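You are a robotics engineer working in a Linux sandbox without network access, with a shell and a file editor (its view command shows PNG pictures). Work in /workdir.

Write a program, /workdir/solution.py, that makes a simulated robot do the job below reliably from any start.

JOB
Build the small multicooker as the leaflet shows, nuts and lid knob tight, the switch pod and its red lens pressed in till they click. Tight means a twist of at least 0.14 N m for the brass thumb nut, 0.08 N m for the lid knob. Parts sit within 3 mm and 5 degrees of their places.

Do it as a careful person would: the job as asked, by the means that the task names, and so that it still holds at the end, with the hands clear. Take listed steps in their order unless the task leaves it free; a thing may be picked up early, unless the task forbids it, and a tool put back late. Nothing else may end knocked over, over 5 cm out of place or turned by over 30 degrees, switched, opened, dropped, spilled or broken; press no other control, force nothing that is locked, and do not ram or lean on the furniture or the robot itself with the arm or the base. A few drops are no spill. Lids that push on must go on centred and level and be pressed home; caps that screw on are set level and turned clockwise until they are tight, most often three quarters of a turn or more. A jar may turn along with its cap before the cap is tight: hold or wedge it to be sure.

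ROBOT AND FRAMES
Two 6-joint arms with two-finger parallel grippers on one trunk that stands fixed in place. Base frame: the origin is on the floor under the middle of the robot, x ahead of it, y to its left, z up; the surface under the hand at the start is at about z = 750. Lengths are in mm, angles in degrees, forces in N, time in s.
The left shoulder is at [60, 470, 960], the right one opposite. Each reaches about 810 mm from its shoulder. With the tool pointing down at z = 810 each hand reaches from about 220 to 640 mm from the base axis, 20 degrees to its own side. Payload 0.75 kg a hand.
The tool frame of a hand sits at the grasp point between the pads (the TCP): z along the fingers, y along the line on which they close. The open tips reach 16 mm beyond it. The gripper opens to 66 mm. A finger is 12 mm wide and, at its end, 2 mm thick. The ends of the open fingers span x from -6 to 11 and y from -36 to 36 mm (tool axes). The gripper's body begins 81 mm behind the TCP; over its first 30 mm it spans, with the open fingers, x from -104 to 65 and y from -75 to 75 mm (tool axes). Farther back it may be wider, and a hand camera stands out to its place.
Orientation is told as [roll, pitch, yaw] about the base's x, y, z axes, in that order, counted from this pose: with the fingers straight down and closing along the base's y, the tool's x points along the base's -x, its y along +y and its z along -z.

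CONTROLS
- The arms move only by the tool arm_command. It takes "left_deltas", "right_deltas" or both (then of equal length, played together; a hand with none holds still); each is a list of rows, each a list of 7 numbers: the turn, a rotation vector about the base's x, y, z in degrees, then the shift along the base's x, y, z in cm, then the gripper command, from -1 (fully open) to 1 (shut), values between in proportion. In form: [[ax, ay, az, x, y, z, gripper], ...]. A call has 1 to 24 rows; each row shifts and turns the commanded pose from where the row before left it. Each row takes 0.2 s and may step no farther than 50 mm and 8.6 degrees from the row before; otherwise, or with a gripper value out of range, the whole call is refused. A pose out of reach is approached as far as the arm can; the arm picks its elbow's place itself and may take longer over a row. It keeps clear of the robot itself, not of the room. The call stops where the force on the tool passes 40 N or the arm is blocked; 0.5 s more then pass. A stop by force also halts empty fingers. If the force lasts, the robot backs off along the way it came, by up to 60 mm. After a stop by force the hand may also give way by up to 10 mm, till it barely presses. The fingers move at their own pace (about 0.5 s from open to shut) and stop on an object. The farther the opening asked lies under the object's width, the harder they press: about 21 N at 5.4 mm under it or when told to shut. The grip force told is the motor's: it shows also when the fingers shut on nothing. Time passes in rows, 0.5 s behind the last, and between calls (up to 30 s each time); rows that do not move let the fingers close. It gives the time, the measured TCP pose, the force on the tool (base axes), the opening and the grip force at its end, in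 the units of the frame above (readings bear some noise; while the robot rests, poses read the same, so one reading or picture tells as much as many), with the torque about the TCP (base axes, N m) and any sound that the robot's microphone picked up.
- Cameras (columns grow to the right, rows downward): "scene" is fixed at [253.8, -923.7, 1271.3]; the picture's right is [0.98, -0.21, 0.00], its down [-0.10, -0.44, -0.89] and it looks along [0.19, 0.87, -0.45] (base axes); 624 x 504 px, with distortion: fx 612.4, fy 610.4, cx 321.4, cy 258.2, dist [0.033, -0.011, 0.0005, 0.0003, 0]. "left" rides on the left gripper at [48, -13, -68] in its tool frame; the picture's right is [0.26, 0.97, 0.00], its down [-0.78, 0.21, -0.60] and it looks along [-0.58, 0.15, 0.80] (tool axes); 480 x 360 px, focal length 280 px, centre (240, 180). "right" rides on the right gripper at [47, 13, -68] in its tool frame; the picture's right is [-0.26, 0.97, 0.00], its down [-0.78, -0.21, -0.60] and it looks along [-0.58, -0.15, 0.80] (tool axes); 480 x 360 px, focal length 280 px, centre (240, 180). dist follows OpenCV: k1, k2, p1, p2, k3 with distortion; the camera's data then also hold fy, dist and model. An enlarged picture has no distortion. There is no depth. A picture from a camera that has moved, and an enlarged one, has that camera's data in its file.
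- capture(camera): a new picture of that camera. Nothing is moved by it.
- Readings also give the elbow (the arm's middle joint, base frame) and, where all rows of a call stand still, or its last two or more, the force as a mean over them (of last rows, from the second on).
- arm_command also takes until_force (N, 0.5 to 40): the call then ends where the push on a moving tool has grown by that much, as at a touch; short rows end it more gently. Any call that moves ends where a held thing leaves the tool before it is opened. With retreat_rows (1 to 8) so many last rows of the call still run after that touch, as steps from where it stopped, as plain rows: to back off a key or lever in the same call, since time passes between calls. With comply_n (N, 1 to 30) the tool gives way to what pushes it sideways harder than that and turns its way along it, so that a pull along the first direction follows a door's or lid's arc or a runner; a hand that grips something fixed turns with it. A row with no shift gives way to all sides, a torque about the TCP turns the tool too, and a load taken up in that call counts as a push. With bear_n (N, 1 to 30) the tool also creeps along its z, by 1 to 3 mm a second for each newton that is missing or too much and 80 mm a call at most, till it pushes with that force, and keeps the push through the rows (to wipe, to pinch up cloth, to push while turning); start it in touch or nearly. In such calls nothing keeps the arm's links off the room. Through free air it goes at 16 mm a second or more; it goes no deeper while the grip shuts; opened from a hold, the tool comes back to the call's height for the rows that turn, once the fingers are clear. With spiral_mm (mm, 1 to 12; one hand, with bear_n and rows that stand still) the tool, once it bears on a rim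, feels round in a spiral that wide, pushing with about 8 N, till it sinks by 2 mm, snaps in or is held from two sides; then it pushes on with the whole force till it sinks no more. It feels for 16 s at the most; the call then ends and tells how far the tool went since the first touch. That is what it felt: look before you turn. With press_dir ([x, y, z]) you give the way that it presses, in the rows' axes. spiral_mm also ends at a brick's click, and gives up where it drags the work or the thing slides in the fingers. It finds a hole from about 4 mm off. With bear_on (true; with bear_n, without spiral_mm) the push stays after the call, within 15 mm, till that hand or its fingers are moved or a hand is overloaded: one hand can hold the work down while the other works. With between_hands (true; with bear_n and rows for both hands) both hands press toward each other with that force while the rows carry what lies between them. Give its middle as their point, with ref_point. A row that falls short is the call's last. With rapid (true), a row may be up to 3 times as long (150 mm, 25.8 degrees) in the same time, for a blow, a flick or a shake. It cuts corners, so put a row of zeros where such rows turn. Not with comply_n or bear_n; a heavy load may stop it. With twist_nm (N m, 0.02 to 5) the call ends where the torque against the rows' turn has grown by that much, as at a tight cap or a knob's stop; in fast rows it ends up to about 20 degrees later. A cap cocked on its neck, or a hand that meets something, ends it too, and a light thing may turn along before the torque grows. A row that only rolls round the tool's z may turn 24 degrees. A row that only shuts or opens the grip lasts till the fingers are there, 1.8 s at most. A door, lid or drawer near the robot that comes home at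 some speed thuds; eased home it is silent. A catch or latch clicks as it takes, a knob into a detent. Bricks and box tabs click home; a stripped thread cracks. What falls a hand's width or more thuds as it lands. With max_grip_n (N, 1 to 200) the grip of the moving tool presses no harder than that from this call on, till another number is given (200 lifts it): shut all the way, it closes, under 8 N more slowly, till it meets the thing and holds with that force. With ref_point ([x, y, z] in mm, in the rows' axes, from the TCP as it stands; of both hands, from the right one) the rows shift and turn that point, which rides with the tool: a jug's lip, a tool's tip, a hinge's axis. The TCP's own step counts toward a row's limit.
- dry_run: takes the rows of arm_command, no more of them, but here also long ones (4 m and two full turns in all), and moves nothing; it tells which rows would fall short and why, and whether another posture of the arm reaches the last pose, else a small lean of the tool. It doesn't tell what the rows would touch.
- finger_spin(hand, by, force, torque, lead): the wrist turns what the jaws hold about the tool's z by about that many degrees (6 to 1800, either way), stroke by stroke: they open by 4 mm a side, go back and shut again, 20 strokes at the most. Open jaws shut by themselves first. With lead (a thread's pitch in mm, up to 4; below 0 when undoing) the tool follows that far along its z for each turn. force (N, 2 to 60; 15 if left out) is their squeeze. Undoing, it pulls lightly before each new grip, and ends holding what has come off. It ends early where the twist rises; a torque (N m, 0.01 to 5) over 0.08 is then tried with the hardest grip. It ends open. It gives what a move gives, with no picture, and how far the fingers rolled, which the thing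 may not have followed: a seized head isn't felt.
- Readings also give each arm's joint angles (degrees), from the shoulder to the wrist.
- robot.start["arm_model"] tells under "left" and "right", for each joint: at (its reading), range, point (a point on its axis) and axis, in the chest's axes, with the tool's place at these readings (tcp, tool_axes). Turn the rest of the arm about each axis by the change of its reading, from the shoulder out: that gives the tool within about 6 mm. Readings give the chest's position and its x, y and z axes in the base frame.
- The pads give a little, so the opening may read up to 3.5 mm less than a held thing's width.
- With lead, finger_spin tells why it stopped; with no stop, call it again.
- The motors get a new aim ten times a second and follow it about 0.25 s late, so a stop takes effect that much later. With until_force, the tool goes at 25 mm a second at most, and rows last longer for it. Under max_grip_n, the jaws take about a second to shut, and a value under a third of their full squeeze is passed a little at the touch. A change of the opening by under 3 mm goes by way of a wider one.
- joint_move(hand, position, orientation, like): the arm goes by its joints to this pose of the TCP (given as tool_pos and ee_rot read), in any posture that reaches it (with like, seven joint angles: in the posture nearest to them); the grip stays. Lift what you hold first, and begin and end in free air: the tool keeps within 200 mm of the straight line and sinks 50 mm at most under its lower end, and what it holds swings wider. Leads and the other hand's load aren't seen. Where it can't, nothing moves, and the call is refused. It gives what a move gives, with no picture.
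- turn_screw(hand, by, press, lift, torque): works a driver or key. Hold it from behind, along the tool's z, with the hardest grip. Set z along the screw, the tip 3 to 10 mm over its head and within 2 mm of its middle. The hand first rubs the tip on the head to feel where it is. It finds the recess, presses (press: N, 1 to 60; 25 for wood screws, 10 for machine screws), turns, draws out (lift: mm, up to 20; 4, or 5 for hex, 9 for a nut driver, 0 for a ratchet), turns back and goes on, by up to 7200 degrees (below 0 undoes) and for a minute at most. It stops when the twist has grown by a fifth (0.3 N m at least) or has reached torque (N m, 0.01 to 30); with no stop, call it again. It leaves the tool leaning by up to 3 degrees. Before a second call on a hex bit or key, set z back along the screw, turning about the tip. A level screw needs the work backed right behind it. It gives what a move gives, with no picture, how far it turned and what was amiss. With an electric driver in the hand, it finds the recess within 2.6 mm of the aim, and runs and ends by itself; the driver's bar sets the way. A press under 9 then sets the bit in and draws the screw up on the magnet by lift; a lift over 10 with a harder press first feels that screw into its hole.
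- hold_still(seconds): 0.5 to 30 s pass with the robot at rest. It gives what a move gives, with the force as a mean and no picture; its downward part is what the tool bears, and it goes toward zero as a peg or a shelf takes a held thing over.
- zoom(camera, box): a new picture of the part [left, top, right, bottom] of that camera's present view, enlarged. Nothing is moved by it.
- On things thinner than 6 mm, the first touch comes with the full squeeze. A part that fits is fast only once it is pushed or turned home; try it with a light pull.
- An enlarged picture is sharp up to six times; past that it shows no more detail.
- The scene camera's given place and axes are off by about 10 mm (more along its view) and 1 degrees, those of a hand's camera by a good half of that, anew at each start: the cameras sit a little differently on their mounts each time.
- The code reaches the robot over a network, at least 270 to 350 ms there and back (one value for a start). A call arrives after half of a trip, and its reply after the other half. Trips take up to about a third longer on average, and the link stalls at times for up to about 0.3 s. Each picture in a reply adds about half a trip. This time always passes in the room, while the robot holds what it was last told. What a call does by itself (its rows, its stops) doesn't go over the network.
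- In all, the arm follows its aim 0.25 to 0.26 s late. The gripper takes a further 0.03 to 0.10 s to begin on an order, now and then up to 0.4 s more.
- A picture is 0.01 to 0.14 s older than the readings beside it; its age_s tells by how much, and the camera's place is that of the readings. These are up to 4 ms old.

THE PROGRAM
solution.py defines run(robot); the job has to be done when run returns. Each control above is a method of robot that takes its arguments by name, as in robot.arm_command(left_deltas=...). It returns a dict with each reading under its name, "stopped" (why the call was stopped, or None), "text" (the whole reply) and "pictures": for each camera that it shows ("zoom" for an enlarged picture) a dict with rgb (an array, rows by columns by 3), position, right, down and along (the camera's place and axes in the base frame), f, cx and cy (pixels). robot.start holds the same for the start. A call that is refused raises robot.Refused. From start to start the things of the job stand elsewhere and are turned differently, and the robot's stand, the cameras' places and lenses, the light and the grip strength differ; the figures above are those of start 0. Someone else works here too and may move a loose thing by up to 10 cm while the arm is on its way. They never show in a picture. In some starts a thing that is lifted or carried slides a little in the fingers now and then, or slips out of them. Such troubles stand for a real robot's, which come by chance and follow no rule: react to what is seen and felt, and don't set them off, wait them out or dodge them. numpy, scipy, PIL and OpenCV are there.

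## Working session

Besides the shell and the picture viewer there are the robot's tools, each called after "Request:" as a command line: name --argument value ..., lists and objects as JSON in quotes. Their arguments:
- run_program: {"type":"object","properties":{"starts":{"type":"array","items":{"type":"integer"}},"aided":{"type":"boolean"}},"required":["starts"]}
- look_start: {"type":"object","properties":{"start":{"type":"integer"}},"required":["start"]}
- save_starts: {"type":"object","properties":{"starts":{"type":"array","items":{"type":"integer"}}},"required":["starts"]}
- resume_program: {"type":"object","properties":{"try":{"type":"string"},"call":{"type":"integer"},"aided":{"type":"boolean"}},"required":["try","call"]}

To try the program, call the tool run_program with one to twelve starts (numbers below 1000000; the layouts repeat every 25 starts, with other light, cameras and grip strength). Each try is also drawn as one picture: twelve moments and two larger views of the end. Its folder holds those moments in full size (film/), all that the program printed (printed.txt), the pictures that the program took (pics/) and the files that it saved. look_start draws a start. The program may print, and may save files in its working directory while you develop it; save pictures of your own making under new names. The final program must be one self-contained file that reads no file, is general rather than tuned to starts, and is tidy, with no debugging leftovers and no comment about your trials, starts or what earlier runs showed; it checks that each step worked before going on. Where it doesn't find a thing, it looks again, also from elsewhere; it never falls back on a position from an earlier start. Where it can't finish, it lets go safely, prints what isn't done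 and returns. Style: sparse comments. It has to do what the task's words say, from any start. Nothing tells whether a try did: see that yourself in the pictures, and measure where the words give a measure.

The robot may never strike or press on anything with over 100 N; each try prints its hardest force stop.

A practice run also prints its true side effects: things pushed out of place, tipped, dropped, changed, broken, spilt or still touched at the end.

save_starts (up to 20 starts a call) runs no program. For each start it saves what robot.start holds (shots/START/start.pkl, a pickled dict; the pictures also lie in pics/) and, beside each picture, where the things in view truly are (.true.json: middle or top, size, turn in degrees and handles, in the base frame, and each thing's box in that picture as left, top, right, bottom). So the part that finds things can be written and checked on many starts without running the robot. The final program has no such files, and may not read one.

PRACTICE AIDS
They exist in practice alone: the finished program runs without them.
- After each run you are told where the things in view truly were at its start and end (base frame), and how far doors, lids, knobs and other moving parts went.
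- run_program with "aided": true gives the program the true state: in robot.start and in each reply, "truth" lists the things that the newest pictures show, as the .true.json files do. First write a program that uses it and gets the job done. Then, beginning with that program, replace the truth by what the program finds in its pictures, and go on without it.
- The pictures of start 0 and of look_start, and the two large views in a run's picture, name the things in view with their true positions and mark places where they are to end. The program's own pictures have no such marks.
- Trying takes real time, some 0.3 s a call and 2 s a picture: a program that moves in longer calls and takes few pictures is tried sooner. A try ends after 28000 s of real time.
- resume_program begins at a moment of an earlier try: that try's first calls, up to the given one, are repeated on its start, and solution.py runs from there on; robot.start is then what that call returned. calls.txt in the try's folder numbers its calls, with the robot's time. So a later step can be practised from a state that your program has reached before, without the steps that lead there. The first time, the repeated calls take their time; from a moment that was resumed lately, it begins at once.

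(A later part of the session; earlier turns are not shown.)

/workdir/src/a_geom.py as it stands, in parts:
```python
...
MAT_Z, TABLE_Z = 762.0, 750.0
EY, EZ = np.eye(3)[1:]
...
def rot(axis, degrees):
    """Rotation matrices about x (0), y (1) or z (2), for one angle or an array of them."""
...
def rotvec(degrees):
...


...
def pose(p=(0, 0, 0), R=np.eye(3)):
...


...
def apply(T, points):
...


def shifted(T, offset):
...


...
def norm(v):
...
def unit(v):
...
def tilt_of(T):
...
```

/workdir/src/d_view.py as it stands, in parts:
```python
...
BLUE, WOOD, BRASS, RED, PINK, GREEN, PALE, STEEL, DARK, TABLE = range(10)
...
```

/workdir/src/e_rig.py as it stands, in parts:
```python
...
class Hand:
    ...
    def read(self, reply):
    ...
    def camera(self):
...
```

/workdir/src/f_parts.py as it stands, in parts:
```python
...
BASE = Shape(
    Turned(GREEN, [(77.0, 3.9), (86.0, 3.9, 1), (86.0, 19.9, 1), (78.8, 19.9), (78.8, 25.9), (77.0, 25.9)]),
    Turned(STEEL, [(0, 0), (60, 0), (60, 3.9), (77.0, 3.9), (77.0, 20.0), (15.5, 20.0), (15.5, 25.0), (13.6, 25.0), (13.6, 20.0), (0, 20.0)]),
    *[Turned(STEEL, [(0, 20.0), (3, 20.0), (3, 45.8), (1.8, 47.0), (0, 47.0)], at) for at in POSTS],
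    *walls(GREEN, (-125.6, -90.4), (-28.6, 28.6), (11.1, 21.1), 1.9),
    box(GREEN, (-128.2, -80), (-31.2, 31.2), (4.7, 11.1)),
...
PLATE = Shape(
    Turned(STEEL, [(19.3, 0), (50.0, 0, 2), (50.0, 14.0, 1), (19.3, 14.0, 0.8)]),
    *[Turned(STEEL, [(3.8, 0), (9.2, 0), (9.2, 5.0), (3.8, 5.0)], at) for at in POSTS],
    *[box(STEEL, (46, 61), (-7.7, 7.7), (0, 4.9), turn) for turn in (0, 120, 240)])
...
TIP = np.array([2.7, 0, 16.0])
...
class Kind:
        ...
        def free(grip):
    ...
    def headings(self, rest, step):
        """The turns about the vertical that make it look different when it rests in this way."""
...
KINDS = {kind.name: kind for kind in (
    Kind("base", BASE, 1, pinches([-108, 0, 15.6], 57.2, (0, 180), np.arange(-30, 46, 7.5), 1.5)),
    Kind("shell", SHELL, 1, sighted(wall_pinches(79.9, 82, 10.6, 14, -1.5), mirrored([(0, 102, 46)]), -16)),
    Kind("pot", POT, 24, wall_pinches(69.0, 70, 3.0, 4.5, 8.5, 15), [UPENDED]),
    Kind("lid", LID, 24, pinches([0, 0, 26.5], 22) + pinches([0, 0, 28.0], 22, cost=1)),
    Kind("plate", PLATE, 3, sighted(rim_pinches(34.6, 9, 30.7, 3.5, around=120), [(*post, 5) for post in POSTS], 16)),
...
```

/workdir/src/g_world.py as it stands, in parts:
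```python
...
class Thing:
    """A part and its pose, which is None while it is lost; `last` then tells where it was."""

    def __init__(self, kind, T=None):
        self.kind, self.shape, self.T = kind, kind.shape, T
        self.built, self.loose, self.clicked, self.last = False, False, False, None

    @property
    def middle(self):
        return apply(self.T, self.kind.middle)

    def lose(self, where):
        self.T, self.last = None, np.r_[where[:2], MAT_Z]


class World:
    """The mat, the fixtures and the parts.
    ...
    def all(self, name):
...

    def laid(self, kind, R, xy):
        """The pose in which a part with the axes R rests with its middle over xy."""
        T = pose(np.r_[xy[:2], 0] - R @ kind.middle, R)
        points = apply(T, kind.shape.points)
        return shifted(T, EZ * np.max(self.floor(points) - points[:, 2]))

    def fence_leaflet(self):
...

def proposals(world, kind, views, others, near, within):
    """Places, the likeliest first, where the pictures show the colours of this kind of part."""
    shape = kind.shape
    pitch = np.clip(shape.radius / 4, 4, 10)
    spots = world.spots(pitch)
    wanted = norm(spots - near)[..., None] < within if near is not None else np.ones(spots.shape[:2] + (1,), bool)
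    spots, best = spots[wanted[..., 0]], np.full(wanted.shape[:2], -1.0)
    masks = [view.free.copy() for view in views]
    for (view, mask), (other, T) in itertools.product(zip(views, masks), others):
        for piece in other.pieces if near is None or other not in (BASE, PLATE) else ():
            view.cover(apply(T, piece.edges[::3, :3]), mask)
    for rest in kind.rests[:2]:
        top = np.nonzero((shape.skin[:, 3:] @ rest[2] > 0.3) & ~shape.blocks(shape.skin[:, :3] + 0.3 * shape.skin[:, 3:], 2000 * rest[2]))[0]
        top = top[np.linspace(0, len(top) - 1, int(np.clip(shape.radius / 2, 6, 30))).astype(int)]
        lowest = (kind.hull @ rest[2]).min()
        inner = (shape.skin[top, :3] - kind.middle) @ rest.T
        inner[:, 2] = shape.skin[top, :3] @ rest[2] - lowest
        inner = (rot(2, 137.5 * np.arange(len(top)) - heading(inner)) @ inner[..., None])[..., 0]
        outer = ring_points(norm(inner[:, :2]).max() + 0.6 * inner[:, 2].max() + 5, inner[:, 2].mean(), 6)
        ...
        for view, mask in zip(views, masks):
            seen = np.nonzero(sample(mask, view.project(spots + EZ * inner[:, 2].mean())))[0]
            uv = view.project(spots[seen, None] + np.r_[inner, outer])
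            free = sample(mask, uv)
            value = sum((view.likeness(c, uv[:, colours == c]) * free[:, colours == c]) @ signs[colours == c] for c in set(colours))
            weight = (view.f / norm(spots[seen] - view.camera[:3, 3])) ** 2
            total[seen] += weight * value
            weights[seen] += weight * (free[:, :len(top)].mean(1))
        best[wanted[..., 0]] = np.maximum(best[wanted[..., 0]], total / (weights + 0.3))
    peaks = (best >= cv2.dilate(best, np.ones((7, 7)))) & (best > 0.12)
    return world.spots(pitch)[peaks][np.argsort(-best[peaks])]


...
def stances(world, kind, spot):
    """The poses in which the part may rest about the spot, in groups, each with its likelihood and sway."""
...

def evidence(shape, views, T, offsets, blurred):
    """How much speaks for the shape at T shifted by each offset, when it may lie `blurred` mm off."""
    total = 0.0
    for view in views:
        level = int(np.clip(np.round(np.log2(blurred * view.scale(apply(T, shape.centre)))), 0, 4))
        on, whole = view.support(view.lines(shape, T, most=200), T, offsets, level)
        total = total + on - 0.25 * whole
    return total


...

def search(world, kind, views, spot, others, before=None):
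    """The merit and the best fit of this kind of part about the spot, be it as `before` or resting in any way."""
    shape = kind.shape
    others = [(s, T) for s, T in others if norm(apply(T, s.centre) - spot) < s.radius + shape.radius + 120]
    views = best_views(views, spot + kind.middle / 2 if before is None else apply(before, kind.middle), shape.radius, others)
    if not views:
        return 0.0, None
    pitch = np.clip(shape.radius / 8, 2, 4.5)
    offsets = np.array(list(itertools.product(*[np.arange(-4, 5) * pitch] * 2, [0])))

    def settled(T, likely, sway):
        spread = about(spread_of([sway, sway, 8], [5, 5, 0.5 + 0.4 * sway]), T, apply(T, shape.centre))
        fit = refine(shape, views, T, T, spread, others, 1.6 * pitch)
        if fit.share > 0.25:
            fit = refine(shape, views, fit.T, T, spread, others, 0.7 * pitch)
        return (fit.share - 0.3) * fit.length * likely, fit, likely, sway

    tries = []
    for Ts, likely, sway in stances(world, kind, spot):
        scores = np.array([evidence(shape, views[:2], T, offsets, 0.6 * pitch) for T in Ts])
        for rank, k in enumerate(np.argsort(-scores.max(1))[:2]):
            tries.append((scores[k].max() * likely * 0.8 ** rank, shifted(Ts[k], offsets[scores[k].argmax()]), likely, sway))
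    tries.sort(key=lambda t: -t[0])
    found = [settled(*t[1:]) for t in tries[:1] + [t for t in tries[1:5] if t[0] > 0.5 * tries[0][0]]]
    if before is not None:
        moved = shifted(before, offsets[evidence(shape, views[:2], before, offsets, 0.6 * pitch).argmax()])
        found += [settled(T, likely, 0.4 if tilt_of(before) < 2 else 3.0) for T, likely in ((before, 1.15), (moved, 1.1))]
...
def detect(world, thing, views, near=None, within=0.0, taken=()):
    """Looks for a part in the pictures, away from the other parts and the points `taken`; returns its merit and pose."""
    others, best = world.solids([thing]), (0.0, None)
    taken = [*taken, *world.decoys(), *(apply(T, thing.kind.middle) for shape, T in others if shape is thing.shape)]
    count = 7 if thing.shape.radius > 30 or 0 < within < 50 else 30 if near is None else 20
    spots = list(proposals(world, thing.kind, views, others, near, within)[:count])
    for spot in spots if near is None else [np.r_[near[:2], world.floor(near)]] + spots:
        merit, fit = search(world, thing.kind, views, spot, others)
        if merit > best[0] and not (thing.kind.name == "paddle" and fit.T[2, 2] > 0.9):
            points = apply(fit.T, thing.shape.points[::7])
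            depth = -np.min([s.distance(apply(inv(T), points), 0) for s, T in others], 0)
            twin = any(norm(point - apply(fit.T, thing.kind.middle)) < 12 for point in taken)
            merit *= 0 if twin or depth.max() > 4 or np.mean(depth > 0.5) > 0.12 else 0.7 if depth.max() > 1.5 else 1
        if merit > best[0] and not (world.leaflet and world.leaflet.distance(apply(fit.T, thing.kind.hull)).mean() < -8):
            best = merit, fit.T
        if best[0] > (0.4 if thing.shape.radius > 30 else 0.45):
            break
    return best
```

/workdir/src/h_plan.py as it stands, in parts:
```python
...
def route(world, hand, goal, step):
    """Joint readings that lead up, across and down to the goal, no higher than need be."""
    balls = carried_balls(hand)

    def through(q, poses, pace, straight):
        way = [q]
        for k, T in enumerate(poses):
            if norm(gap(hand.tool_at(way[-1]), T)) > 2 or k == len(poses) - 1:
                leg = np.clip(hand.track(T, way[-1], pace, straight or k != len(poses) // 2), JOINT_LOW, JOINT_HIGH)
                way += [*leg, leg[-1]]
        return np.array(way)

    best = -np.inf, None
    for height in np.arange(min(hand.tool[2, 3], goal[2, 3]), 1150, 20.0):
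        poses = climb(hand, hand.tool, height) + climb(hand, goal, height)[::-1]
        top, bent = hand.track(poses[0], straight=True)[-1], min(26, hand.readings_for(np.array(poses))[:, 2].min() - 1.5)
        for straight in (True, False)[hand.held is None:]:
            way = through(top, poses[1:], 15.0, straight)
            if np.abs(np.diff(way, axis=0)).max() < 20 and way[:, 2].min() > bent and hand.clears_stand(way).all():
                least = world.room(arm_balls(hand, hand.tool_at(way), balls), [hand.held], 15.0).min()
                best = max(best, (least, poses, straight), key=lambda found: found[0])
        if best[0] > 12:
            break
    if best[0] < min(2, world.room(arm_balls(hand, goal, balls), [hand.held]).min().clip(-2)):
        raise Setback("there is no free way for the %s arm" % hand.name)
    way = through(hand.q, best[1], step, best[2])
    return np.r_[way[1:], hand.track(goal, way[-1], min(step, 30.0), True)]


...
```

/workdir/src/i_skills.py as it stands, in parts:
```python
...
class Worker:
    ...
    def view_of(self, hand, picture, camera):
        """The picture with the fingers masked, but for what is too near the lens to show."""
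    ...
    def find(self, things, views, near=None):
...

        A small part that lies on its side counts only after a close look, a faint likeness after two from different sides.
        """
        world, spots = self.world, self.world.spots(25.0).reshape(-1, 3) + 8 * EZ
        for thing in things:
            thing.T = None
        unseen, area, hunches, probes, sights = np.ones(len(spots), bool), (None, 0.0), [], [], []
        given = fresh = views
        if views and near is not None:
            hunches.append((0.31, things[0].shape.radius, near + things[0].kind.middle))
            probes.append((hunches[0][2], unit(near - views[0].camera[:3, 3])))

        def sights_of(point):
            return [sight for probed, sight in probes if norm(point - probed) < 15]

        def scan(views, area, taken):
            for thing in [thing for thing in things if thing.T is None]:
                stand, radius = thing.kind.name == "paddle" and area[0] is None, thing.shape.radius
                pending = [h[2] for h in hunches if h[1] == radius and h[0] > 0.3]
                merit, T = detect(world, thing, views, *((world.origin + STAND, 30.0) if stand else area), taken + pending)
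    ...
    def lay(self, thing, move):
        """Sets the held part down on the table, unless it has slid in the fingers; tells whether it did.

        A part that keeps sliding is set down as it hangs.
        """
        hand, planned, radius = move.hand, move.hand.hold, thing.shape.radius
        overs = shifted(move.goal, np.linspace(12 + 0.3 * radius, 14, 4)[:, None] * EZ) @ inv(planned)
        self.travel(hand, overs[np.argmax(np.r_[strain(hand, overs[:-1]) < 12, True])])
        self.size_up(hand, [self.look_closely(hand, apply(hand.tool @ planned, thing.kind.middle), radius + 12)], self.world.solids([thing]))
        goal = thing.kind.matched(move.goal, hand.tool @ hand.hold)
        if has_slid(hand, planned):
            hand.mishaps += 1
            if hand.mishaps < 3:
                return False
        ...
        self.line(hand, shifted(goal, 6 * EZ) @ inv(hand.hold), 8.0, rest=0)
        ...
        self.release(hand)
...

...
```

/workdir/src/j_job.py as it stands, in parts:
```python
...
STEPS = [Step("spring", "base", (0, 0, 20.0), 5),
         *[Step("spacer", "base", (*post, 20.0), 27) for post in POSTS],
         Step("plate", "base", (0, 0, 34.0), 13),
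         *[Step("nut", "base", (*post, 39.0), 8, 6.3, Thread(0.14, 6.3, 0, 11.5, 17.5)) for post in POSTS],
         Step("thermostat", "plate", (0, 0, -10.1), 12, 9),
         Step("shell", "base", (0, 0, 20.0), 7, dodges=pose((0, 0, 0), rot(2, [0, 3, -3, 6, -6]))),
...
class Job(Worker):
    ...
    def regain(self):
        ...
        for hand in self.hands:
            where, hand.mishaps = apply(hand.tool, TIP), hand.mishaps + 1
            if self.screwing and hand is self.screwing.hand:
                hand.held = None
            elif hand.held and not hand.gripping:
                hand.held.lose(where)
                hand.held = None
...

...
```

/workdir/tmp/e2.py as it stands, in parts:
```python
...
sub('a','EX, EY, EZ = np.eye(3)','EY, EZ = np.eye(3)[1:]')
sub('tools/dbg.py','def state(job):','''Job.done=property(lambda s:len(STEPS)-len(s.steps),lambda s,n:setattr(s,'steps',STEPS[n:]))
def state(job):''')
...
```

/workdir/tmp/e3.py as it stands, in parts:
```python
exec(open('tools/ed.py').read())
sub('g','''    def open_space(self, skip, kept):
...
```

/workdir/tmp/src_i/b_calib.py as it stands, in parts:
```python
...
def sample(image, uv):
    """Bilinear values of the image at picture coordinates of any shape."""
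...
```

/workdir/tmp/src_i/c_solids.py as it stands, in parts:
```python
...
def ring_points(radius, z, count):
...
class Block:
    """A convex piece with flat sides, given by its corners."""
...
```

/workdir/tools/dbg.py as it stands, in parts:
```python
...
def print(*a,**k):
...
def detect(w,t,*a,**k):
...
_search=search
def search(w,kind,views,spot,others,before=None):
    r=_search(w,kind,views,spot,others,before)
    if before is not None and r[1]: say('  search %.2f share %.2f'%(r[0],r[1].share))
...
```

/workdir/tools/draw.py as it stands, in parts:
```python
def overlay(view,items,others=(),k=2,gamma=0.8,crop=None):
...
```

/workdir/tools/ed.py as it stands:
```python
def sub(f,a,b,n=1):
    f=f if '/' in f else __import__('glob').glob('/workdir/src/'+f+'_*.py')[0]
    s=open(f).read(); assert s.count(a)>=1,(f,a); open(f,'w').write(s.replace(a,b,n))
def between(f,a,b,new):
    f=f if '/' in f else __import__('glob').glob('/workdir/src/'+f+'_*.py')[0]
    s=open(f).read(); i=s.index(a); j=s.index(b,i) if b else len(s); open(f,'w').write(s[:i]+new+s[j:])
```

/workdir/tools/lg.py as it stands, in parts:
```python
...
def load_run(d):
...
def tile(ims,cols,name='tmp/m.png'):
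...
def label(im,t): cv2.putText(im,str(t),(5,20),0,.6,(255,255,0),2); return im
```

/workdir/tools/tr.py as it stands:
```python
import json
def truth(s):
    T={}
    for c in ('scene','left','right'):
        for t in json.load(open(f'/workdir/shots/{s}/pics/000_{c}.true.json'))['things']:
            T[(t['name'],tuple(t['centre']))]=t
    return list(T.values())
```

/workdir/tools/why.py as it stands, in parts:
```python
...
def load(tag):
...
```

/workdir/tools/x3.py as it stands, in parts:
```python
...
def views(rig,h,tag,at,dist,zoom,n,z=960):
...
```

```bash
cd /workdir && sed -n '/^class Shape/,$p' src/c_solids.py; grep -n "^def " src/a_geom.py; sed -n '/^def sample/,/^def /p' src/*.py | head -20; cat tools/lg.py; grep -a "##" runs/050_start107/trace.txt | head -5; grep -a "=====" runs/050_start107/trace.txt | tail -7
```

```text
class Shape:
    """A rigid union of pieces."""

    def __init__(self, *pieces):
        self.pieces = pieces
        edges = np.vstack([p.edges for p in pieces])
        self.points = np.vstack([edges[:, :3]] + [p.skin[:, :3] for p in pieces])
        self.centre = (self.points.min(0) + self.points.max(0)) / 2
        self.radius = norm(self.points - self.centre).max()
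        signs = np.array([(1, 1), (1, -1), (-1, 1)])
        free = np.array([self.distance(edges[:, :3] + 0.15 * (a * edges[:, 6:9] + b * edges[:, 9:12])) > 0
                         for a, b in signs])
        sharp = edges[:, 12] > 0
        edges[sharp, 6:12] *= np.repeat(signs[free.argmax(0)], 3, 1)[sharp]
        self.edges = np.c_[edges, free.sum(0) - 2][np.where(sharp, free.sum(0) % 2 == 1, free[0])]
        self.skin = np.vstack([p.skin for p in pieces])
        self.colours = np.concatenate([np.full(len(p.skin), p.colour) for p in pieces])

    def distance(self, points, within=np.inf):
        """Signed distances of the points; those over `within` may be told as that."""
        found = np.zeros(len(points)) + within
        for piece in self.pieces:
            near = np.nonzero(norm(points - piece.centre) < piece.radius + within)[0]
            if len(near):
                found[near] = np.minimum(found[near], piece.distance(points[near]))
        return found

    def blocks(self, points, eye):
        """Which of the points this shape hides from the eye."""
        hidden, sight = np.zeros(len(points), bool), unit(points - eye)
        for piece in self.pieces:
            along = sight @ (piece.centre - eye)
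            near = np.nonzero(~hidden & (np.sum((piece.centre - eye) ** 2) - along ** 2 < piece.radius ** 2))[0]
            if len(near):
                hidden[near] = piece.blocks(points[near], eye)
        return hidden

    def lines(self, eye, up, most, framed):
        """The edges and limbs that show from the eye, of those that are `framed`.

        Each has a point, its run, a point just off the surface and, for a crease, the way in which
        it gets brighter: faces that look upward are the lighter ones.
        """
        e = self.edges
        facing = [np.sum((eye - e[:, :3]) * e[:, k:k + 3], 1) > 0 for k in (6, 9)]
        apart = e[:, 6:9] - e[:, 9:12]
        lighter = apart * (e[:, 13] * (apart @ up) * facing[0] * facing[1])[:, None]
        found = np.c_[e[:, :6], unit(e[:, 6:9] + e[:, 9:12]), lighter][(facing[0] != facing[1]) | (facing[0] & (e[:, 12] > 0))]
        found = np.vstack([found] + [np.c_[limbs, 0 * limbs[:, :3]] for p in self.pieces for limbs in [p.limbs(eye)]])
        found = found[framed(found[:, :3])]
        stride = len(found) // most + 1
        found = found[::stride] * np.repeat([1, stride, 1, 1], 3)
        found[:, 6:9] = found[:, :3] + 0.25 * found[:, 6:9]
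        return found[~self.blocks(found[:, 6:9], eye)]
18:def rot(axis, degrees):
30:def rotvec(degrees):
34:def turn_of(R):
38:def turn_to(a, b):
43:def pose(p=(0, 0, 0), R=np.eye(3)):
50:def inv(T):
55:def apply(T, points):
60:def shifted(T, offset):
64:def nudged(T, step, pivot=None):
71:def gap(A, B):
76:def norm(v):
80:def unit(v):
84:def wrap(degrees, period=360.0):
88:def heading(v):
92:def tilt_of(T):
96:def upright(T, z):
101:def tool_axes(yaw, lean=0.0):
def sample(image, uv):
    """Bilinear values of the image at picture coordinates of any shape."""
    flat = np.asarray(uv, np.float32).reshape(-1, 2) - 0.5
    count, width = len(flat), 4096
    if count == 0:
        return np.zeros(np.shape(uv)[:-1] + image.shape[2:], np.float32)
    if count > width:
        flat = np.r_[flat, np.zeros((-count % width, 2), np.float32)]
    out = cv2.remap(image, flat.reshape(-1, min(count, width), 2), None, cv2.INTER_LINEAR,
                    borderMode=cv2.BORDER_REPLICATE)
    return out.reshape((-1,) + image.shape[2:])[:count].reshape(np.shape(uv)[:-1] + image.shape[2:])


def blur(image, sigma):
NAMES=[k.name for k in KINDS.values() for _ in range(COUNTS[k.name])]
def load_run(d):
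    d=glob.glob('/workdir/runs/'+d)[0]; L=pickle.load(open(d+'/log.pkl','rb')); out={}
    st=sorted(glob.glob(d+'/state_*.pkl'),key=lambda f:int(f.split('_')[-1][:-4])); S=pickle.load(open(st[-1],'rb')) if st else None
    fs=[f for f in sorted(glob.glob(d+'/pics/*.png'),key=lambda f:int(os.path.basename(f).split('_')[0])) if not os.path.basename(f).startswith('000')]
    cs=[int(l.split()[0]) for l in open(d+'/calls.txt') if l.split()[-1] in ('capture','zoom')]
    m=dict(zip(cs[::-1],fs[::-1]))
    for e in L:
        if e['call'] in m: e['file']=m[e['call']]; e['dir']=d; out[e['call']]=e
    return out,S
def pic_of(e): return dict(rgb=np.ascontiguousarray(cv2.imread(e['file'])[...,::-1]),f=e['f'],cx=e['middle'][0],cy=e['middle'][1])
def view_of(e):
    v=View(pic_of(e),e['camera'],e['white']); lim=(round((inv(e['tool'])@e['camera'])[0,3])-12,99,99)
    if e['held'] is not None: v.hiders=[(finger(lim),e['tool']@np.diag([1,s,1,1])@pose(EY*(e['opening']+1)/2)) for s in (1,-1)]
    else:
        for c in finger_corners(e['opening'],2.): v.cover(apply(e['tool'],np.minimum(c,lim)))
    return v
def items_of(e,nxt=None):
    Ts=list((nxt or e)['things'] or [])
    if len(Ts)<len(NAMES): return []
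    if e['held'] is not None: Ts[e['held']]=e['tool']@(nxt if nxt and nxt['held']==e['held'] else e)['hold']
    return [(KINDS[n].shape,T) for n,T in zip(NAMES,Ts) if T is not None]
def tile(ims,cols,name='tmp/m.png'):
    ims=list(ims)+[ims[0]*0]*(-len(ims)%cols)
    cv2.imwrite('/workdir/'+name,np.vstack([np.hstack(ims[i:i+cols]) for i in range(0,len(ims),cols)])[...,::-1])
def label(im,t): cv2.putText(im,str(t),(5,20),0,.6,(255,255,0),2); return im
 130 ## Setback: the spacer cannot be found
 367 ## Setback: stopped in row 20 (left hand): the held thing left the tool; the commanded pose is now the measured one
 461 ## Setback: the plate cannot be found
 558 ## Setback: the plate cannot be found
 654 ## Setback: the plate cannot be found
 327 ===== spacer t=654 cpu=89 wall=1216
 360 ===== plate t=710 cpu=92 wall=1325
 368 ===== plate t=731 cpu=92 wall=1357
 461 ===== plate t=954 cpu=110 wall=1677
 558 ===== plate t=1189 cpu=129 wall=1994
 654 ===== plate t=1422 cpu=150 wall=2321
 746 ===== end t=1633 cpu=165 wall=2604
```

```bash
cd /workdir && sed -n '1,/^class Shape/p' src/c_solids.py | head -135; python - <<'EOF'
exec(open('/workdir/tools/dev.py').read())
from scipy.spatial import cKDTree
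for k in KINDS.values():
    P=k.shape.skin[:,:3]; d=cKDTree(P).query(P,5)[0][:,4]; print(k.name,len(k.shape.points),len(P),'r %.0f'%k.shape.radius,np.percentile(d,[50,95,100]))
EOF
```

```text
# ---------------------------------------------------------------- solids

def ring_points(radius, z, count):
    a = np.radians((np.arange(count) + 0.5) * 360 / count)
    return np.c_[radius * np.cos(a), radius * np.sin(a), np.full(count, z)]


class Turned:
    """A piece with the cross-section `profile` (radius, height; anticlockwise) about an upright axis.

    A corner given with a third number is rounded by that radius.
    """

    def __init__(self, colour, profile, at=(0, 0)):
        self.colour, self.profile, self.at = colour, profile, np.r_[at, 0.0]
        corners, sharp = [], []
        for before, corner, after in zip(profile[-1:] + profile[:-1], profile, profile[1:] + profile[:1]):
            p = np.array(corner[:2], float)
            a, b = unit(np.array(before[:2]) - p), unit(np.array(after[:2]) - p)
            if len(corner) == 3:
                corners += [p + corner[2] * a, p + 0.29 * corner[2] * (a + b), p + corner[2] * b]
                sharp += [False, True, False]
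            else:
                corners.append(p)
                sharp.append(a @ b > -0.85)
        self.start = np.array(corners)
        self.run = np.roll(self.start, -1, 0) - self.start
        self.normal = unit(self.run[:, ::-1] * [1, -1])
        self.faces = 2 * self.start[:, 0] + self.run[:, 0] > 0
        low, high, radius = self.start[:, 1].min(), self.start[:, 1].max(), self.start[:, 0].max()
        self.centre, self.radius = self.at + EZ * (low + high) / 2, np.hypot(radius, (high - low) / 2)
        self.spacing = np.clip(radius / 6, 0.8, 4)
        edges, skin = [], []
        for k, (r, z) in enumerate(self.start):
            if r > 0:
                count = int(2 * np.pi * r / self.spacing) + 4
                out = ring_points(1, 0, count)
                sides = [out * n[0] + EZ * n[1] for n in self.normal[[k - 1, k]]]
                edges.append(np.c_[self.at + ring_points(r, z, count), np.cross(EZ, out) * 2 * np.pi * r / count,
                                   sides[0], sides[1], np.full(count, sharp[k])])
            for r, z in self.stations(k, 2 * self.spacing) if self.faces[k] and norm(self.run[k]) > 1.5 else ():
                count = int(np.pi * r / self.spacing) + 3
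                skin.append(np.c_[self.at + ring_points(r, z, count),
                                  ring_points(self.normal[k, 0], self.normal[k, 1], count)])
        self.edges, self.skin = np.vstack(edges), np.vstack(skin)
        self.flanks = np.array([np.r_[p, self.run[k] / len(ps), self.normal[k]] for k in np.nonzero(self.faces)[0]
                                for ps in [self.stations(k, self.spacing)] for p in ps if self.normal[k, 0] > 0.1])

    def moved(self, offset):
        return Turned(self.colour, [(r, z + offset[2], *rounded) for r, z, *rounded in self.profile], (self.at + offset)[:2])

    def stations(self, k, spacing):
        count = int(norm(self.run[k]) / spacing) + 1
        return self.start[k] + self.run[k] * ((np.arange(count) + 0.5) / count)[:, None]

    def limbs(self, eye):
        """Where the sight grazes the curved faces: points, their runs and normals."""
        e = eye - self.at
        r, z, dr, dz, nr, nz = np.tile(self.flanks.T, 2)
        cosine = (r + (z - e[2]) * nz / nr) / max(np.hypot(e[0], e[1]), 1e-6)
        a = np.arctan2(e[1], e[0]) + np.repeat([1, -1], len(self.flanks)) * np.arccos(np.clip(cosine, -1, 1))
        c, s = np.cos(a), np.sin(a)
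        return np.array([r * c + self.at[0], r * s + self.at[1], z, dr * c, dr * s, dz, nr * c, nr * s, nz]).T[np.abs(cosine) < 1]

    def blocks(self, points, eye):
        p, d = (points - self.at)[:, None], (eye - points)[:, None]
        (r0, z0), (dr, dz) = self.start[self.faces].T, self.run[self.faces].T
        dz = np.where(np.abs(dz) < 0.01, 0.01, dz)
        u, v = r0 + (p[..., 2] - z0) * dr / dz, d[..., 2] * dr / dz
        a = np.sum(d[..., :2] ** 2, -1) - v * v
        b = np.sum(d[..., :2] * p[..., :2], -1) - u * v
        square = b * b - a * (np.sum(p[..., :2] ** 2, -1) - u * u)
        t = (-b + np.array([1, -1])[:, None, None] * np.sqrt(np.abs(square))) / (a + 1e-12)
        share = (p[..., 2] + t * d[..., 2] - z0) / dz
        return np.any((square > 0) & (t > 0) & (t < 1) & (share >= 0) & (share <= 1), axis=(0, 2))

    def distance(self, points):
        p = points - self.at
        r, z = norm(p[:, :2])[:, None] - self.start[:, 0], p[:, 2:] - self.start[:, 1]
        dr, dz = self.run.T
        t = np.clip((r * dr + z * dz) / (dr * dr + dz * dz + 1e-9), 0, 1)
        nearest = np.sqrt(((r - t * dr) ** 2 + (z - t * dz) ** 2)[:, self.faces].min(1))
        crossings = ((z < 0) != (z < dz)) & (r < dr * z / np.where(dz == 0, 1, dz))
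        return np.where(crossings.sum(1) % 2, -nearest, nearest)


class Block:
    """A convex piece with flat sides, given by its corners."""

    def __init__(self, colour, corners, creases=True):
        self.colour, self.corners = colour, np.asarray(corners, float)
        hull = ConvexHull(self.corners)
        self.planes = np.unique(hull.equations.round(5), axis=0)
        self.low, self.high = self.corners.min(0), self.corners.max(0)
        self.centre, self.radius = (self.low + self.high) / 2, norm(self.high - self.low) / 2
        spacing = np.clip(self.radius / 12, 1, 2.5)
        edges, skin = [], []
        for k, (face, others) in enumerate(zip(hull.simplices, hull.neighbors)):
            normal, ends = hull.equations[k, :3], self.corners[face]
            for i, other in enumerate(others):
                a, b, beside = ends[i - 1], ends[i - 2], hull.equations[other, :3]
                count = int(norm(b - a) / spacing) + 1
                if other > k and normal @ beside < 0.9999:
                    edges += [np.r_[a + (b - a) * (j + 0.5) / count, (b - a) / count, normal, beside,
                                    creases and normal @ beside < 0.85] for j in range(count)]
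            count = int(norm(np.cross(ends[1] - ends[0], ends[2] - ends[0])) / (10 * spacing ** 2) + 0.7)
            for j in range(count):
                u, v = np.sqrt((j + 0.5) / count), (0.5 + 0.618 * j) % 1
                skin.append(np.r_[np.array([1 - u, u * v, u * (1 - v)]) @ ends, normal])
        self.edges, self.skin = np.array(edges), np.reshape(skin, (-1, 6))

    def moved(self, offset):
        return Block(self.colour, self.corners + offset)

    def limbs(self, eye):
        return np.zeros((0, 9))

    def blocks(self, points, eye):
        height = points @ self.planes[:, :3].T + self.planes[:, 3]
        rate = (eye - points) @ self.planes[:, :3].T + 1e-12
        t = -height / rate
        return np.where(rate < 0, t, 0).max(1).clip(0) < np.where(rate > 0, t, 1).min(1).clip(None, 1)

    def distance(self, points):
        outside = norm(np.maximum(np.maximum(self.low - points, points - self.high), 0))
        height = (points @ self.planes[:, :3].T + self.planes[:, 3]).max(1)
        return np.where(outside > 0, np.maximum(outside, height), height)


def box(colour, xs, ys, zs, turn=0.0, creases=True):
    return Block(colour, np.array(list(itertools.product(xs, ys, zs))) @ rot(2, turn).T, creases)


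base 6071 3127 r 113 [5.37 8.01 8.5 ]
shell 6030 3294 r 121 [6.47 7.74 7.75]
pot 2877 1631 r 81 [6.54 7.26 7.7 ]
lid 1459 860 r 76 [7.58 8.27 8.67]
plate 2541 1170 r 83 [2.74 7.72 8.3 ]
paddle 728 348 r 69 [5.81 7.03 8.04]
holder 1344 608 r 37 [4.29 5.57 6.87]
pod 1018 530 r 38 [4.2  7.47 8.75]
cup 1356 636 r 28 [3.51 4.61 5.59]
knob 432 235 r 20 [4.61 5.03 5.39]
thermostat 604 326 r 19 [2.33 5.33 5.63]
nut 472 242 r 13 [2.9  3.25 3.25]
lens 518 273 r 12 [2.22 2.58 2.72]
spring 346 196 r 14 [3.38 3.95 3.95]
spacer 423 249 r 11 [2.37 2.89 2.99]
```

```bash
cd /workdir && cat > tmp/e4.py <<'EOF'
exec(open('tools/ed.py').read())
sub('h','[hand.held]).min().clip(-2)):','[hand.held]).min().clip(-2) - 0.5):')
sub('g','''    def laid(self, kind, R, xy):
        """The pose in which a part with the axes R rests with its middle over xy."""
        T = pose(np.r_[xy[:2], 0] - R @ kind.middle, R)
        points = apply(T, kind.shape.points)
        return shifted(T, EZ * np.max(self.floor(points) - points[:, 2]))
''','''    def relief(self, solids):
        """A function that tells how high the table, or the solids on it, reach under given points."""
        spots = self.spots(2.0)
        heights, points = np.float32(spots[..., 2]), np.vstack([apply(T, shape.points) for shape, T in solids])
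        cells = np.clip((points - spots[0, 0])[:, :2] / 2 + 0.5, 0, np.array(heights.shape) - 1).astype(int)
        np.maximum.at(heights, tuple(cells.T), points[:, 2])
        heights = cv2.morphologyEx(heights, cv2.MORPH_CLOSE, np.ones((5, 5)))
        return lambda points: sample(heights, (points - spots[0, 0])[..., [1, 0]] / 2 + 0.5)

    def laid(self, kind, R, xy, floor=None):
        """The pose in which a part with the axes R rests with its middle over xy."""
        T = pose(np.r_[xy[:2], 0] - R @ kind.middle, R)
        points = apply(T, kind.shape.points)
        return shifted(T, EZ * np.max((floor or self.floor)(points) - points[:, 2]))

    def seats(self, kind, point, within):
        """The seats near the point that are ready for this kind of part, each with its step."""
        seats = [(t.T @ step.seat, step) for step in STEPS if step.name == kind.name for t in self.all(step.parent) if t.built]
        return [(T, step) for T, step in seats if norm((T[:3, 3] - point)[:2]) < within]
''')
sub('g','''def proposals(world, kind, views, others, near, within):
    """Places, the likeliest first, where the pictures show the colours of this kind of part."""
    shape = kind.shape
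    pitch = np.clip(shape.radius / 4, 4, 10)
    spots = world.spots(pitch)
    wanted = norm(spots - near)[..., None] < within if near is not None else np.ones(spots.shape[:2] + (1,), bool)
    spots, best = spots[wanted[..., 0]], np.full(wanted.shape[:2], -1.0)
    masks = [view.free.copy() for view in views]
    for (view, mask), (other, T) in itertools.product(zip(views, masks), others):
        for piece in other.pieces if near is None or other not in (BASE, PLATE) else ():
''','''def proposals(world, kind, views, masked, floor, near, within):
    """Places, the likeliest first, where the pictures show the colours of this kind of part."""
    shape = kind.shape
    grid = world.spots(np.clip(shape.radius / 4, 4, 10))
    grid[..., 2] = floor(grid)
    wanted = norm((grid - near)[..., :2]) < within if near is not None else np.ones(grid.shape[:2], bool)
    spots, best = grid[wanted], np.full(wanted.shape, -1.0)
    masks = [view.free.copy() for view in views]
    for (view, mask), (other, T) in itertools.product(zip(views, masks), masked):
        for piece in other.pieces:
''')
sub('g','best[wanted[..., 0]] = np.maximum(best[wanted[..., 0]], total','best[wanted] = np.maximum(best[wanted], total')
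sub('g','    return world.spots(pitch)[peaks][np','    return grid[peaks][np')
sub('g','''def evidence(''','''def perches(world, kind, spot, relief):
    """As `stances`, for a part that has fallen on others or onto its seat."""
    for seat, step in world.seats(kind, spot, 25):
        yield shifted(seat, np.arange(0, min(step.entry, 15) + 2, 3.0)[:, None] * EZ), 1, 3.0
    tilts = [rotvec(turn) for turn in np.r_[[0 * EZ], ring_points(11, 0, 6), ring_points(24, 0, 9)]]
    for rest in kind.rests[:2]:
        Rs = rot(2, kind.headings(rest, 15 if kind.shape.radius > 50 else 24)) @ rest
        Ts = np.array([[world.laid(kind, tilt @ R, spot, relief) for tilt in tilts] for R in Rs])
        heights = apply(Ts, [kind.middle])[..., 0, 2]
        if heights.min() > apply(world.laid(kind, rest, spot), kind.middle)[2] + 3:
            for lowest in np.argsort(heights).T[:4 if kind.shape.radius > 50 else 2]:
                yield Ts[np.arange(len(Rs)), lowest], 0.7, 6.0


def evidence(''')
sub('g','''def search(world, kind, views, spot, others, before=None):
    """The merit and the best fit of this kind of part about the spot, be it as `before` or resting in any way."""''','''def search(world, kind, views, spot, others, before=None, relief=None):
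    """The merit and the best fit of this kind of part about the spot: as `before`, on the table or on the relief."""''')
sub('g','in stances(world, kind, spot):','in itertools.chain(stances(world, kind, spot), perches(world, kind, spot, relief) if relief else ()):')
sub('g','''    spots = list(proposals(world, thing.kind, views, others, near, within)[:count])
    for spot in spots if near is None else [np.r_[near[:2], world.floor(near)]] + spots:
        merit, fit = search(world, thing.kind, views, spot, others)
''','''    relief = world.relief(others) if thing.fallen else None
    floor = relief or world.floor
    masked = [] if relief else [(shape, T) for shape, T in others if near is None or shape not in (BASE, PLATE)]
    spots = list(proposals(world, thing.kind, views, masked, floor, near, within)[:count])
    for spot in spots if near is None else [np.r_[near[:2], floor(near)]] + spots:
        merit, fit = search(world, thing.kind, views, spot, others, relief=relief)
''')
sub('g','''    """A part and its pose, which is None while it is lost; `last` then tells where it was."""''','''    """A part and its pose, which is None while it is lost; `last` then tells where it was, `fallen` whether that was aloft."""''')
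sub('g','''        self.built, self.loose, self.clicked, self.last = False, False, False, None
''','''        self.built = self.loose = self.clicked = self.fallen = False
        self.last = None
''')
sub('g','''        self.T, self.last = None, np.r_[where[:2], MAT_Z]
''','''        self.T, self.last, self.fallen = None, np.r_[where[:2], MAT_Z], where[2] > MAT_Z + self.kind.middle[2] + 12
''')
sub('j','''            where, hand.mishaps = apply(hand.tool, TIP), hand.mishaps + 1
''','''            hand.mishaps += 1
''')
sub('j','hand.held.lose(where)','hand.held.lose(apply(hand.tool @ hand.hold, hand.held.kind.middle))')
sub('i','''        if views and near is not None:
            hunches.append((0.31, things[0].shape.radius, near + things[0].kind.middle))
            probes.append((hunches[0][2], unit(near - views[0].camera[:3, 3])))
''','''        if near is not None:
            kind = things[0].kind
            probes = [(near + kind.middle, unit(near - view.camera[:3, 3])) for view in views]
            points = [apply(seat, kind.middle + 25 * EZ) for seat, _ in world.seats(kind, near, 40)] or [point for point, _ in probes]
            hunches = [(0.31, kind.shape.radius, point) for point in points]
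''')
sub('tools/dbg.py','''def search(w,kind,views,spot,others,before=None):
    r=_search(w,kind,views,spot,others,before)''','''def search(w,kind,views,spot,others,before=None,relief=None):
    r=_search(w,kind,views,spot,others,before,relief)''')
EOF
python tmp/e4.py; cat > tmp/t9.py <<'EOF'
exec(open('tools/dev.py').read())
import time
run='050_start107'; L,_=load_run(run); S=pickle.load(open('runs/%s/state_368.pkl'%run,'rb'))
W=World(S['origin']); W.leaflet=Block(PALE,S['leaflet'])
for t,(T,b) in zip(W.things,S['things']): t.T,t.built=T,b
pl=W.all('plate')[0]; pl.T=None; pl.fallen=True
ks=[k for k in sorted(L) if k>368][:12]; print(ks); print(W.all('base')[0].T[:3,3])
ims=[]
for k in ks[:6]:
    v=view_of(L[k]); c=v.camera; near=c[:3,3]+c[:3,2]*(762-c[2,3])/c[2,2]; t0=time.time()
    m,T=detect(W,pl,[v],near,220); print(k,near,'%.2f'%m,None if T is None else (T[:3,3],tilt_of(T)),'%.1fs'%(time.time()-t0))
    ims.append(label(overlay(v,[(PLATE,T)] if T is not None else []),k))
tile(ims,3)
EOF
python tmp/t9.py; awk '$1>=360 && $1<=385' runs/050_start107/trace.txt | cut -c1-150
```

```text
[371, 373, 375, 378, 381, 384, 387, 390, 393, 395, 398, 401]
[ 396.68 -100.22  762.  ]
371 [399.73 -69.79 762.  ] 0.31 (array([ 517.32, -199.7 ,  830.32]), np.float64(30.446346703832592)) 0.8s
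373 [ 290.98 -120.2   762.  ] 0.09 (array([406.36, -85.86, 803.98]), np.float64(20.599058175662858)) 0.4s
375 [ 527.59 -105.95  762.  ] 0.12 (array([ 409.31, -128.52,  799.19]), np.float64(11.122217144506251)) 0.4s
378 [372.91 378.01 762.  ] 0.10 (array([458.45, 321.31, 853.6 ]), np.float64(4.200678469644127)) 0.5s
381 [ 625.97 -546.6   762.  ] 0.08 (array([ 594.12, -489.02,  794.37]), np.float64(16.455433692808207)) 0.5s
384 [617.22 183.61 762.  ] 0.09 (array([608.29, 306.75, 840.17]), np.float64(27.027539459649272)) 0.8s
 360   cooker 0.61/0.61 len 6157 [-0.1  0.1 -0.5  0. ]
 360   parent 0.61 len 5883 [ 0.3 -0.3  0.  -0.1 -0.  -0.5]
 360 inspect True 0.78 [ 0.1  0.  -0.  -0.4  0.3 -0. ] [-0.1 -0.   0.   0.   0.   0. ]
 360 built spacer 
 360 ===== plate t=710 cpu=92 wall=1325
 360 PICK plate left [339. 221. 768.] tilt 23 -> seat tilt 22
 362 travel left [319. 186. 839.] err [ 0.4  0.1  0.3 -1.2  1.7 -1.5]
 363 confirm plate True [-0.3  1.1 -0.5  0.5  0.8  0.4] tilt 1 drift [ 0.1  0.2  0.  -1.5 -0.6 -0.5]
 364   settle [-0.8 -0.9 -1.2] 1
 365   settle [-0.7  0.2 -0.7] 1
 366 picked True open 31.4 of 30.7
 367 STOPPED arm_command stopped in row 20 (left hand): the held thing left the tool; the commanded pose is now the measured one
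 367 ## Setback: stopped in row 20 (left hand): the held thing left the tool; the commanded pose is now the measured one
 368 ===== plate t=731 cpu=92 wall=1357
 370 travel right [ 317. -134.  970.] err [-0.4 -0.1  0.3  2.3 -0.2 -1.9]
 371   detect plate 0.09 [ 217. -111.  767.]
 372 travel right [ 209. -184.  966.] err [ 0.2 -0.3  0.2  0.7 -2.   1.4]
 373   detect plate 0.09 [ 215. -110.  767.]
 374 travel right [ 425. -141.  978.] err [-0.1  0.2  0.3  1.3 -2.2 -0.6]
 375   detect plate 0.07 [ 405. -106.  784.]
 377 travel left [262. 412. 959.] err [ 0.  -0.3  0.2 -0.6  0.3 -0.9]
 378   detect plate 0.09 [449. 421. 759.]
 380 travel right [ 523. -546.  966.] err [-0.1 -0.1 -0.3 -0.7 -1.6 -3.6]
 381   detect plate 0.05 [ 560. -561.  762.]
 383 travel left [520. 259. 971.] err [-0.4 -0.3 -0.2 -2.3 -1.5  1.3]
 384   detect plate 0.11 [705.  70. 764.]
```

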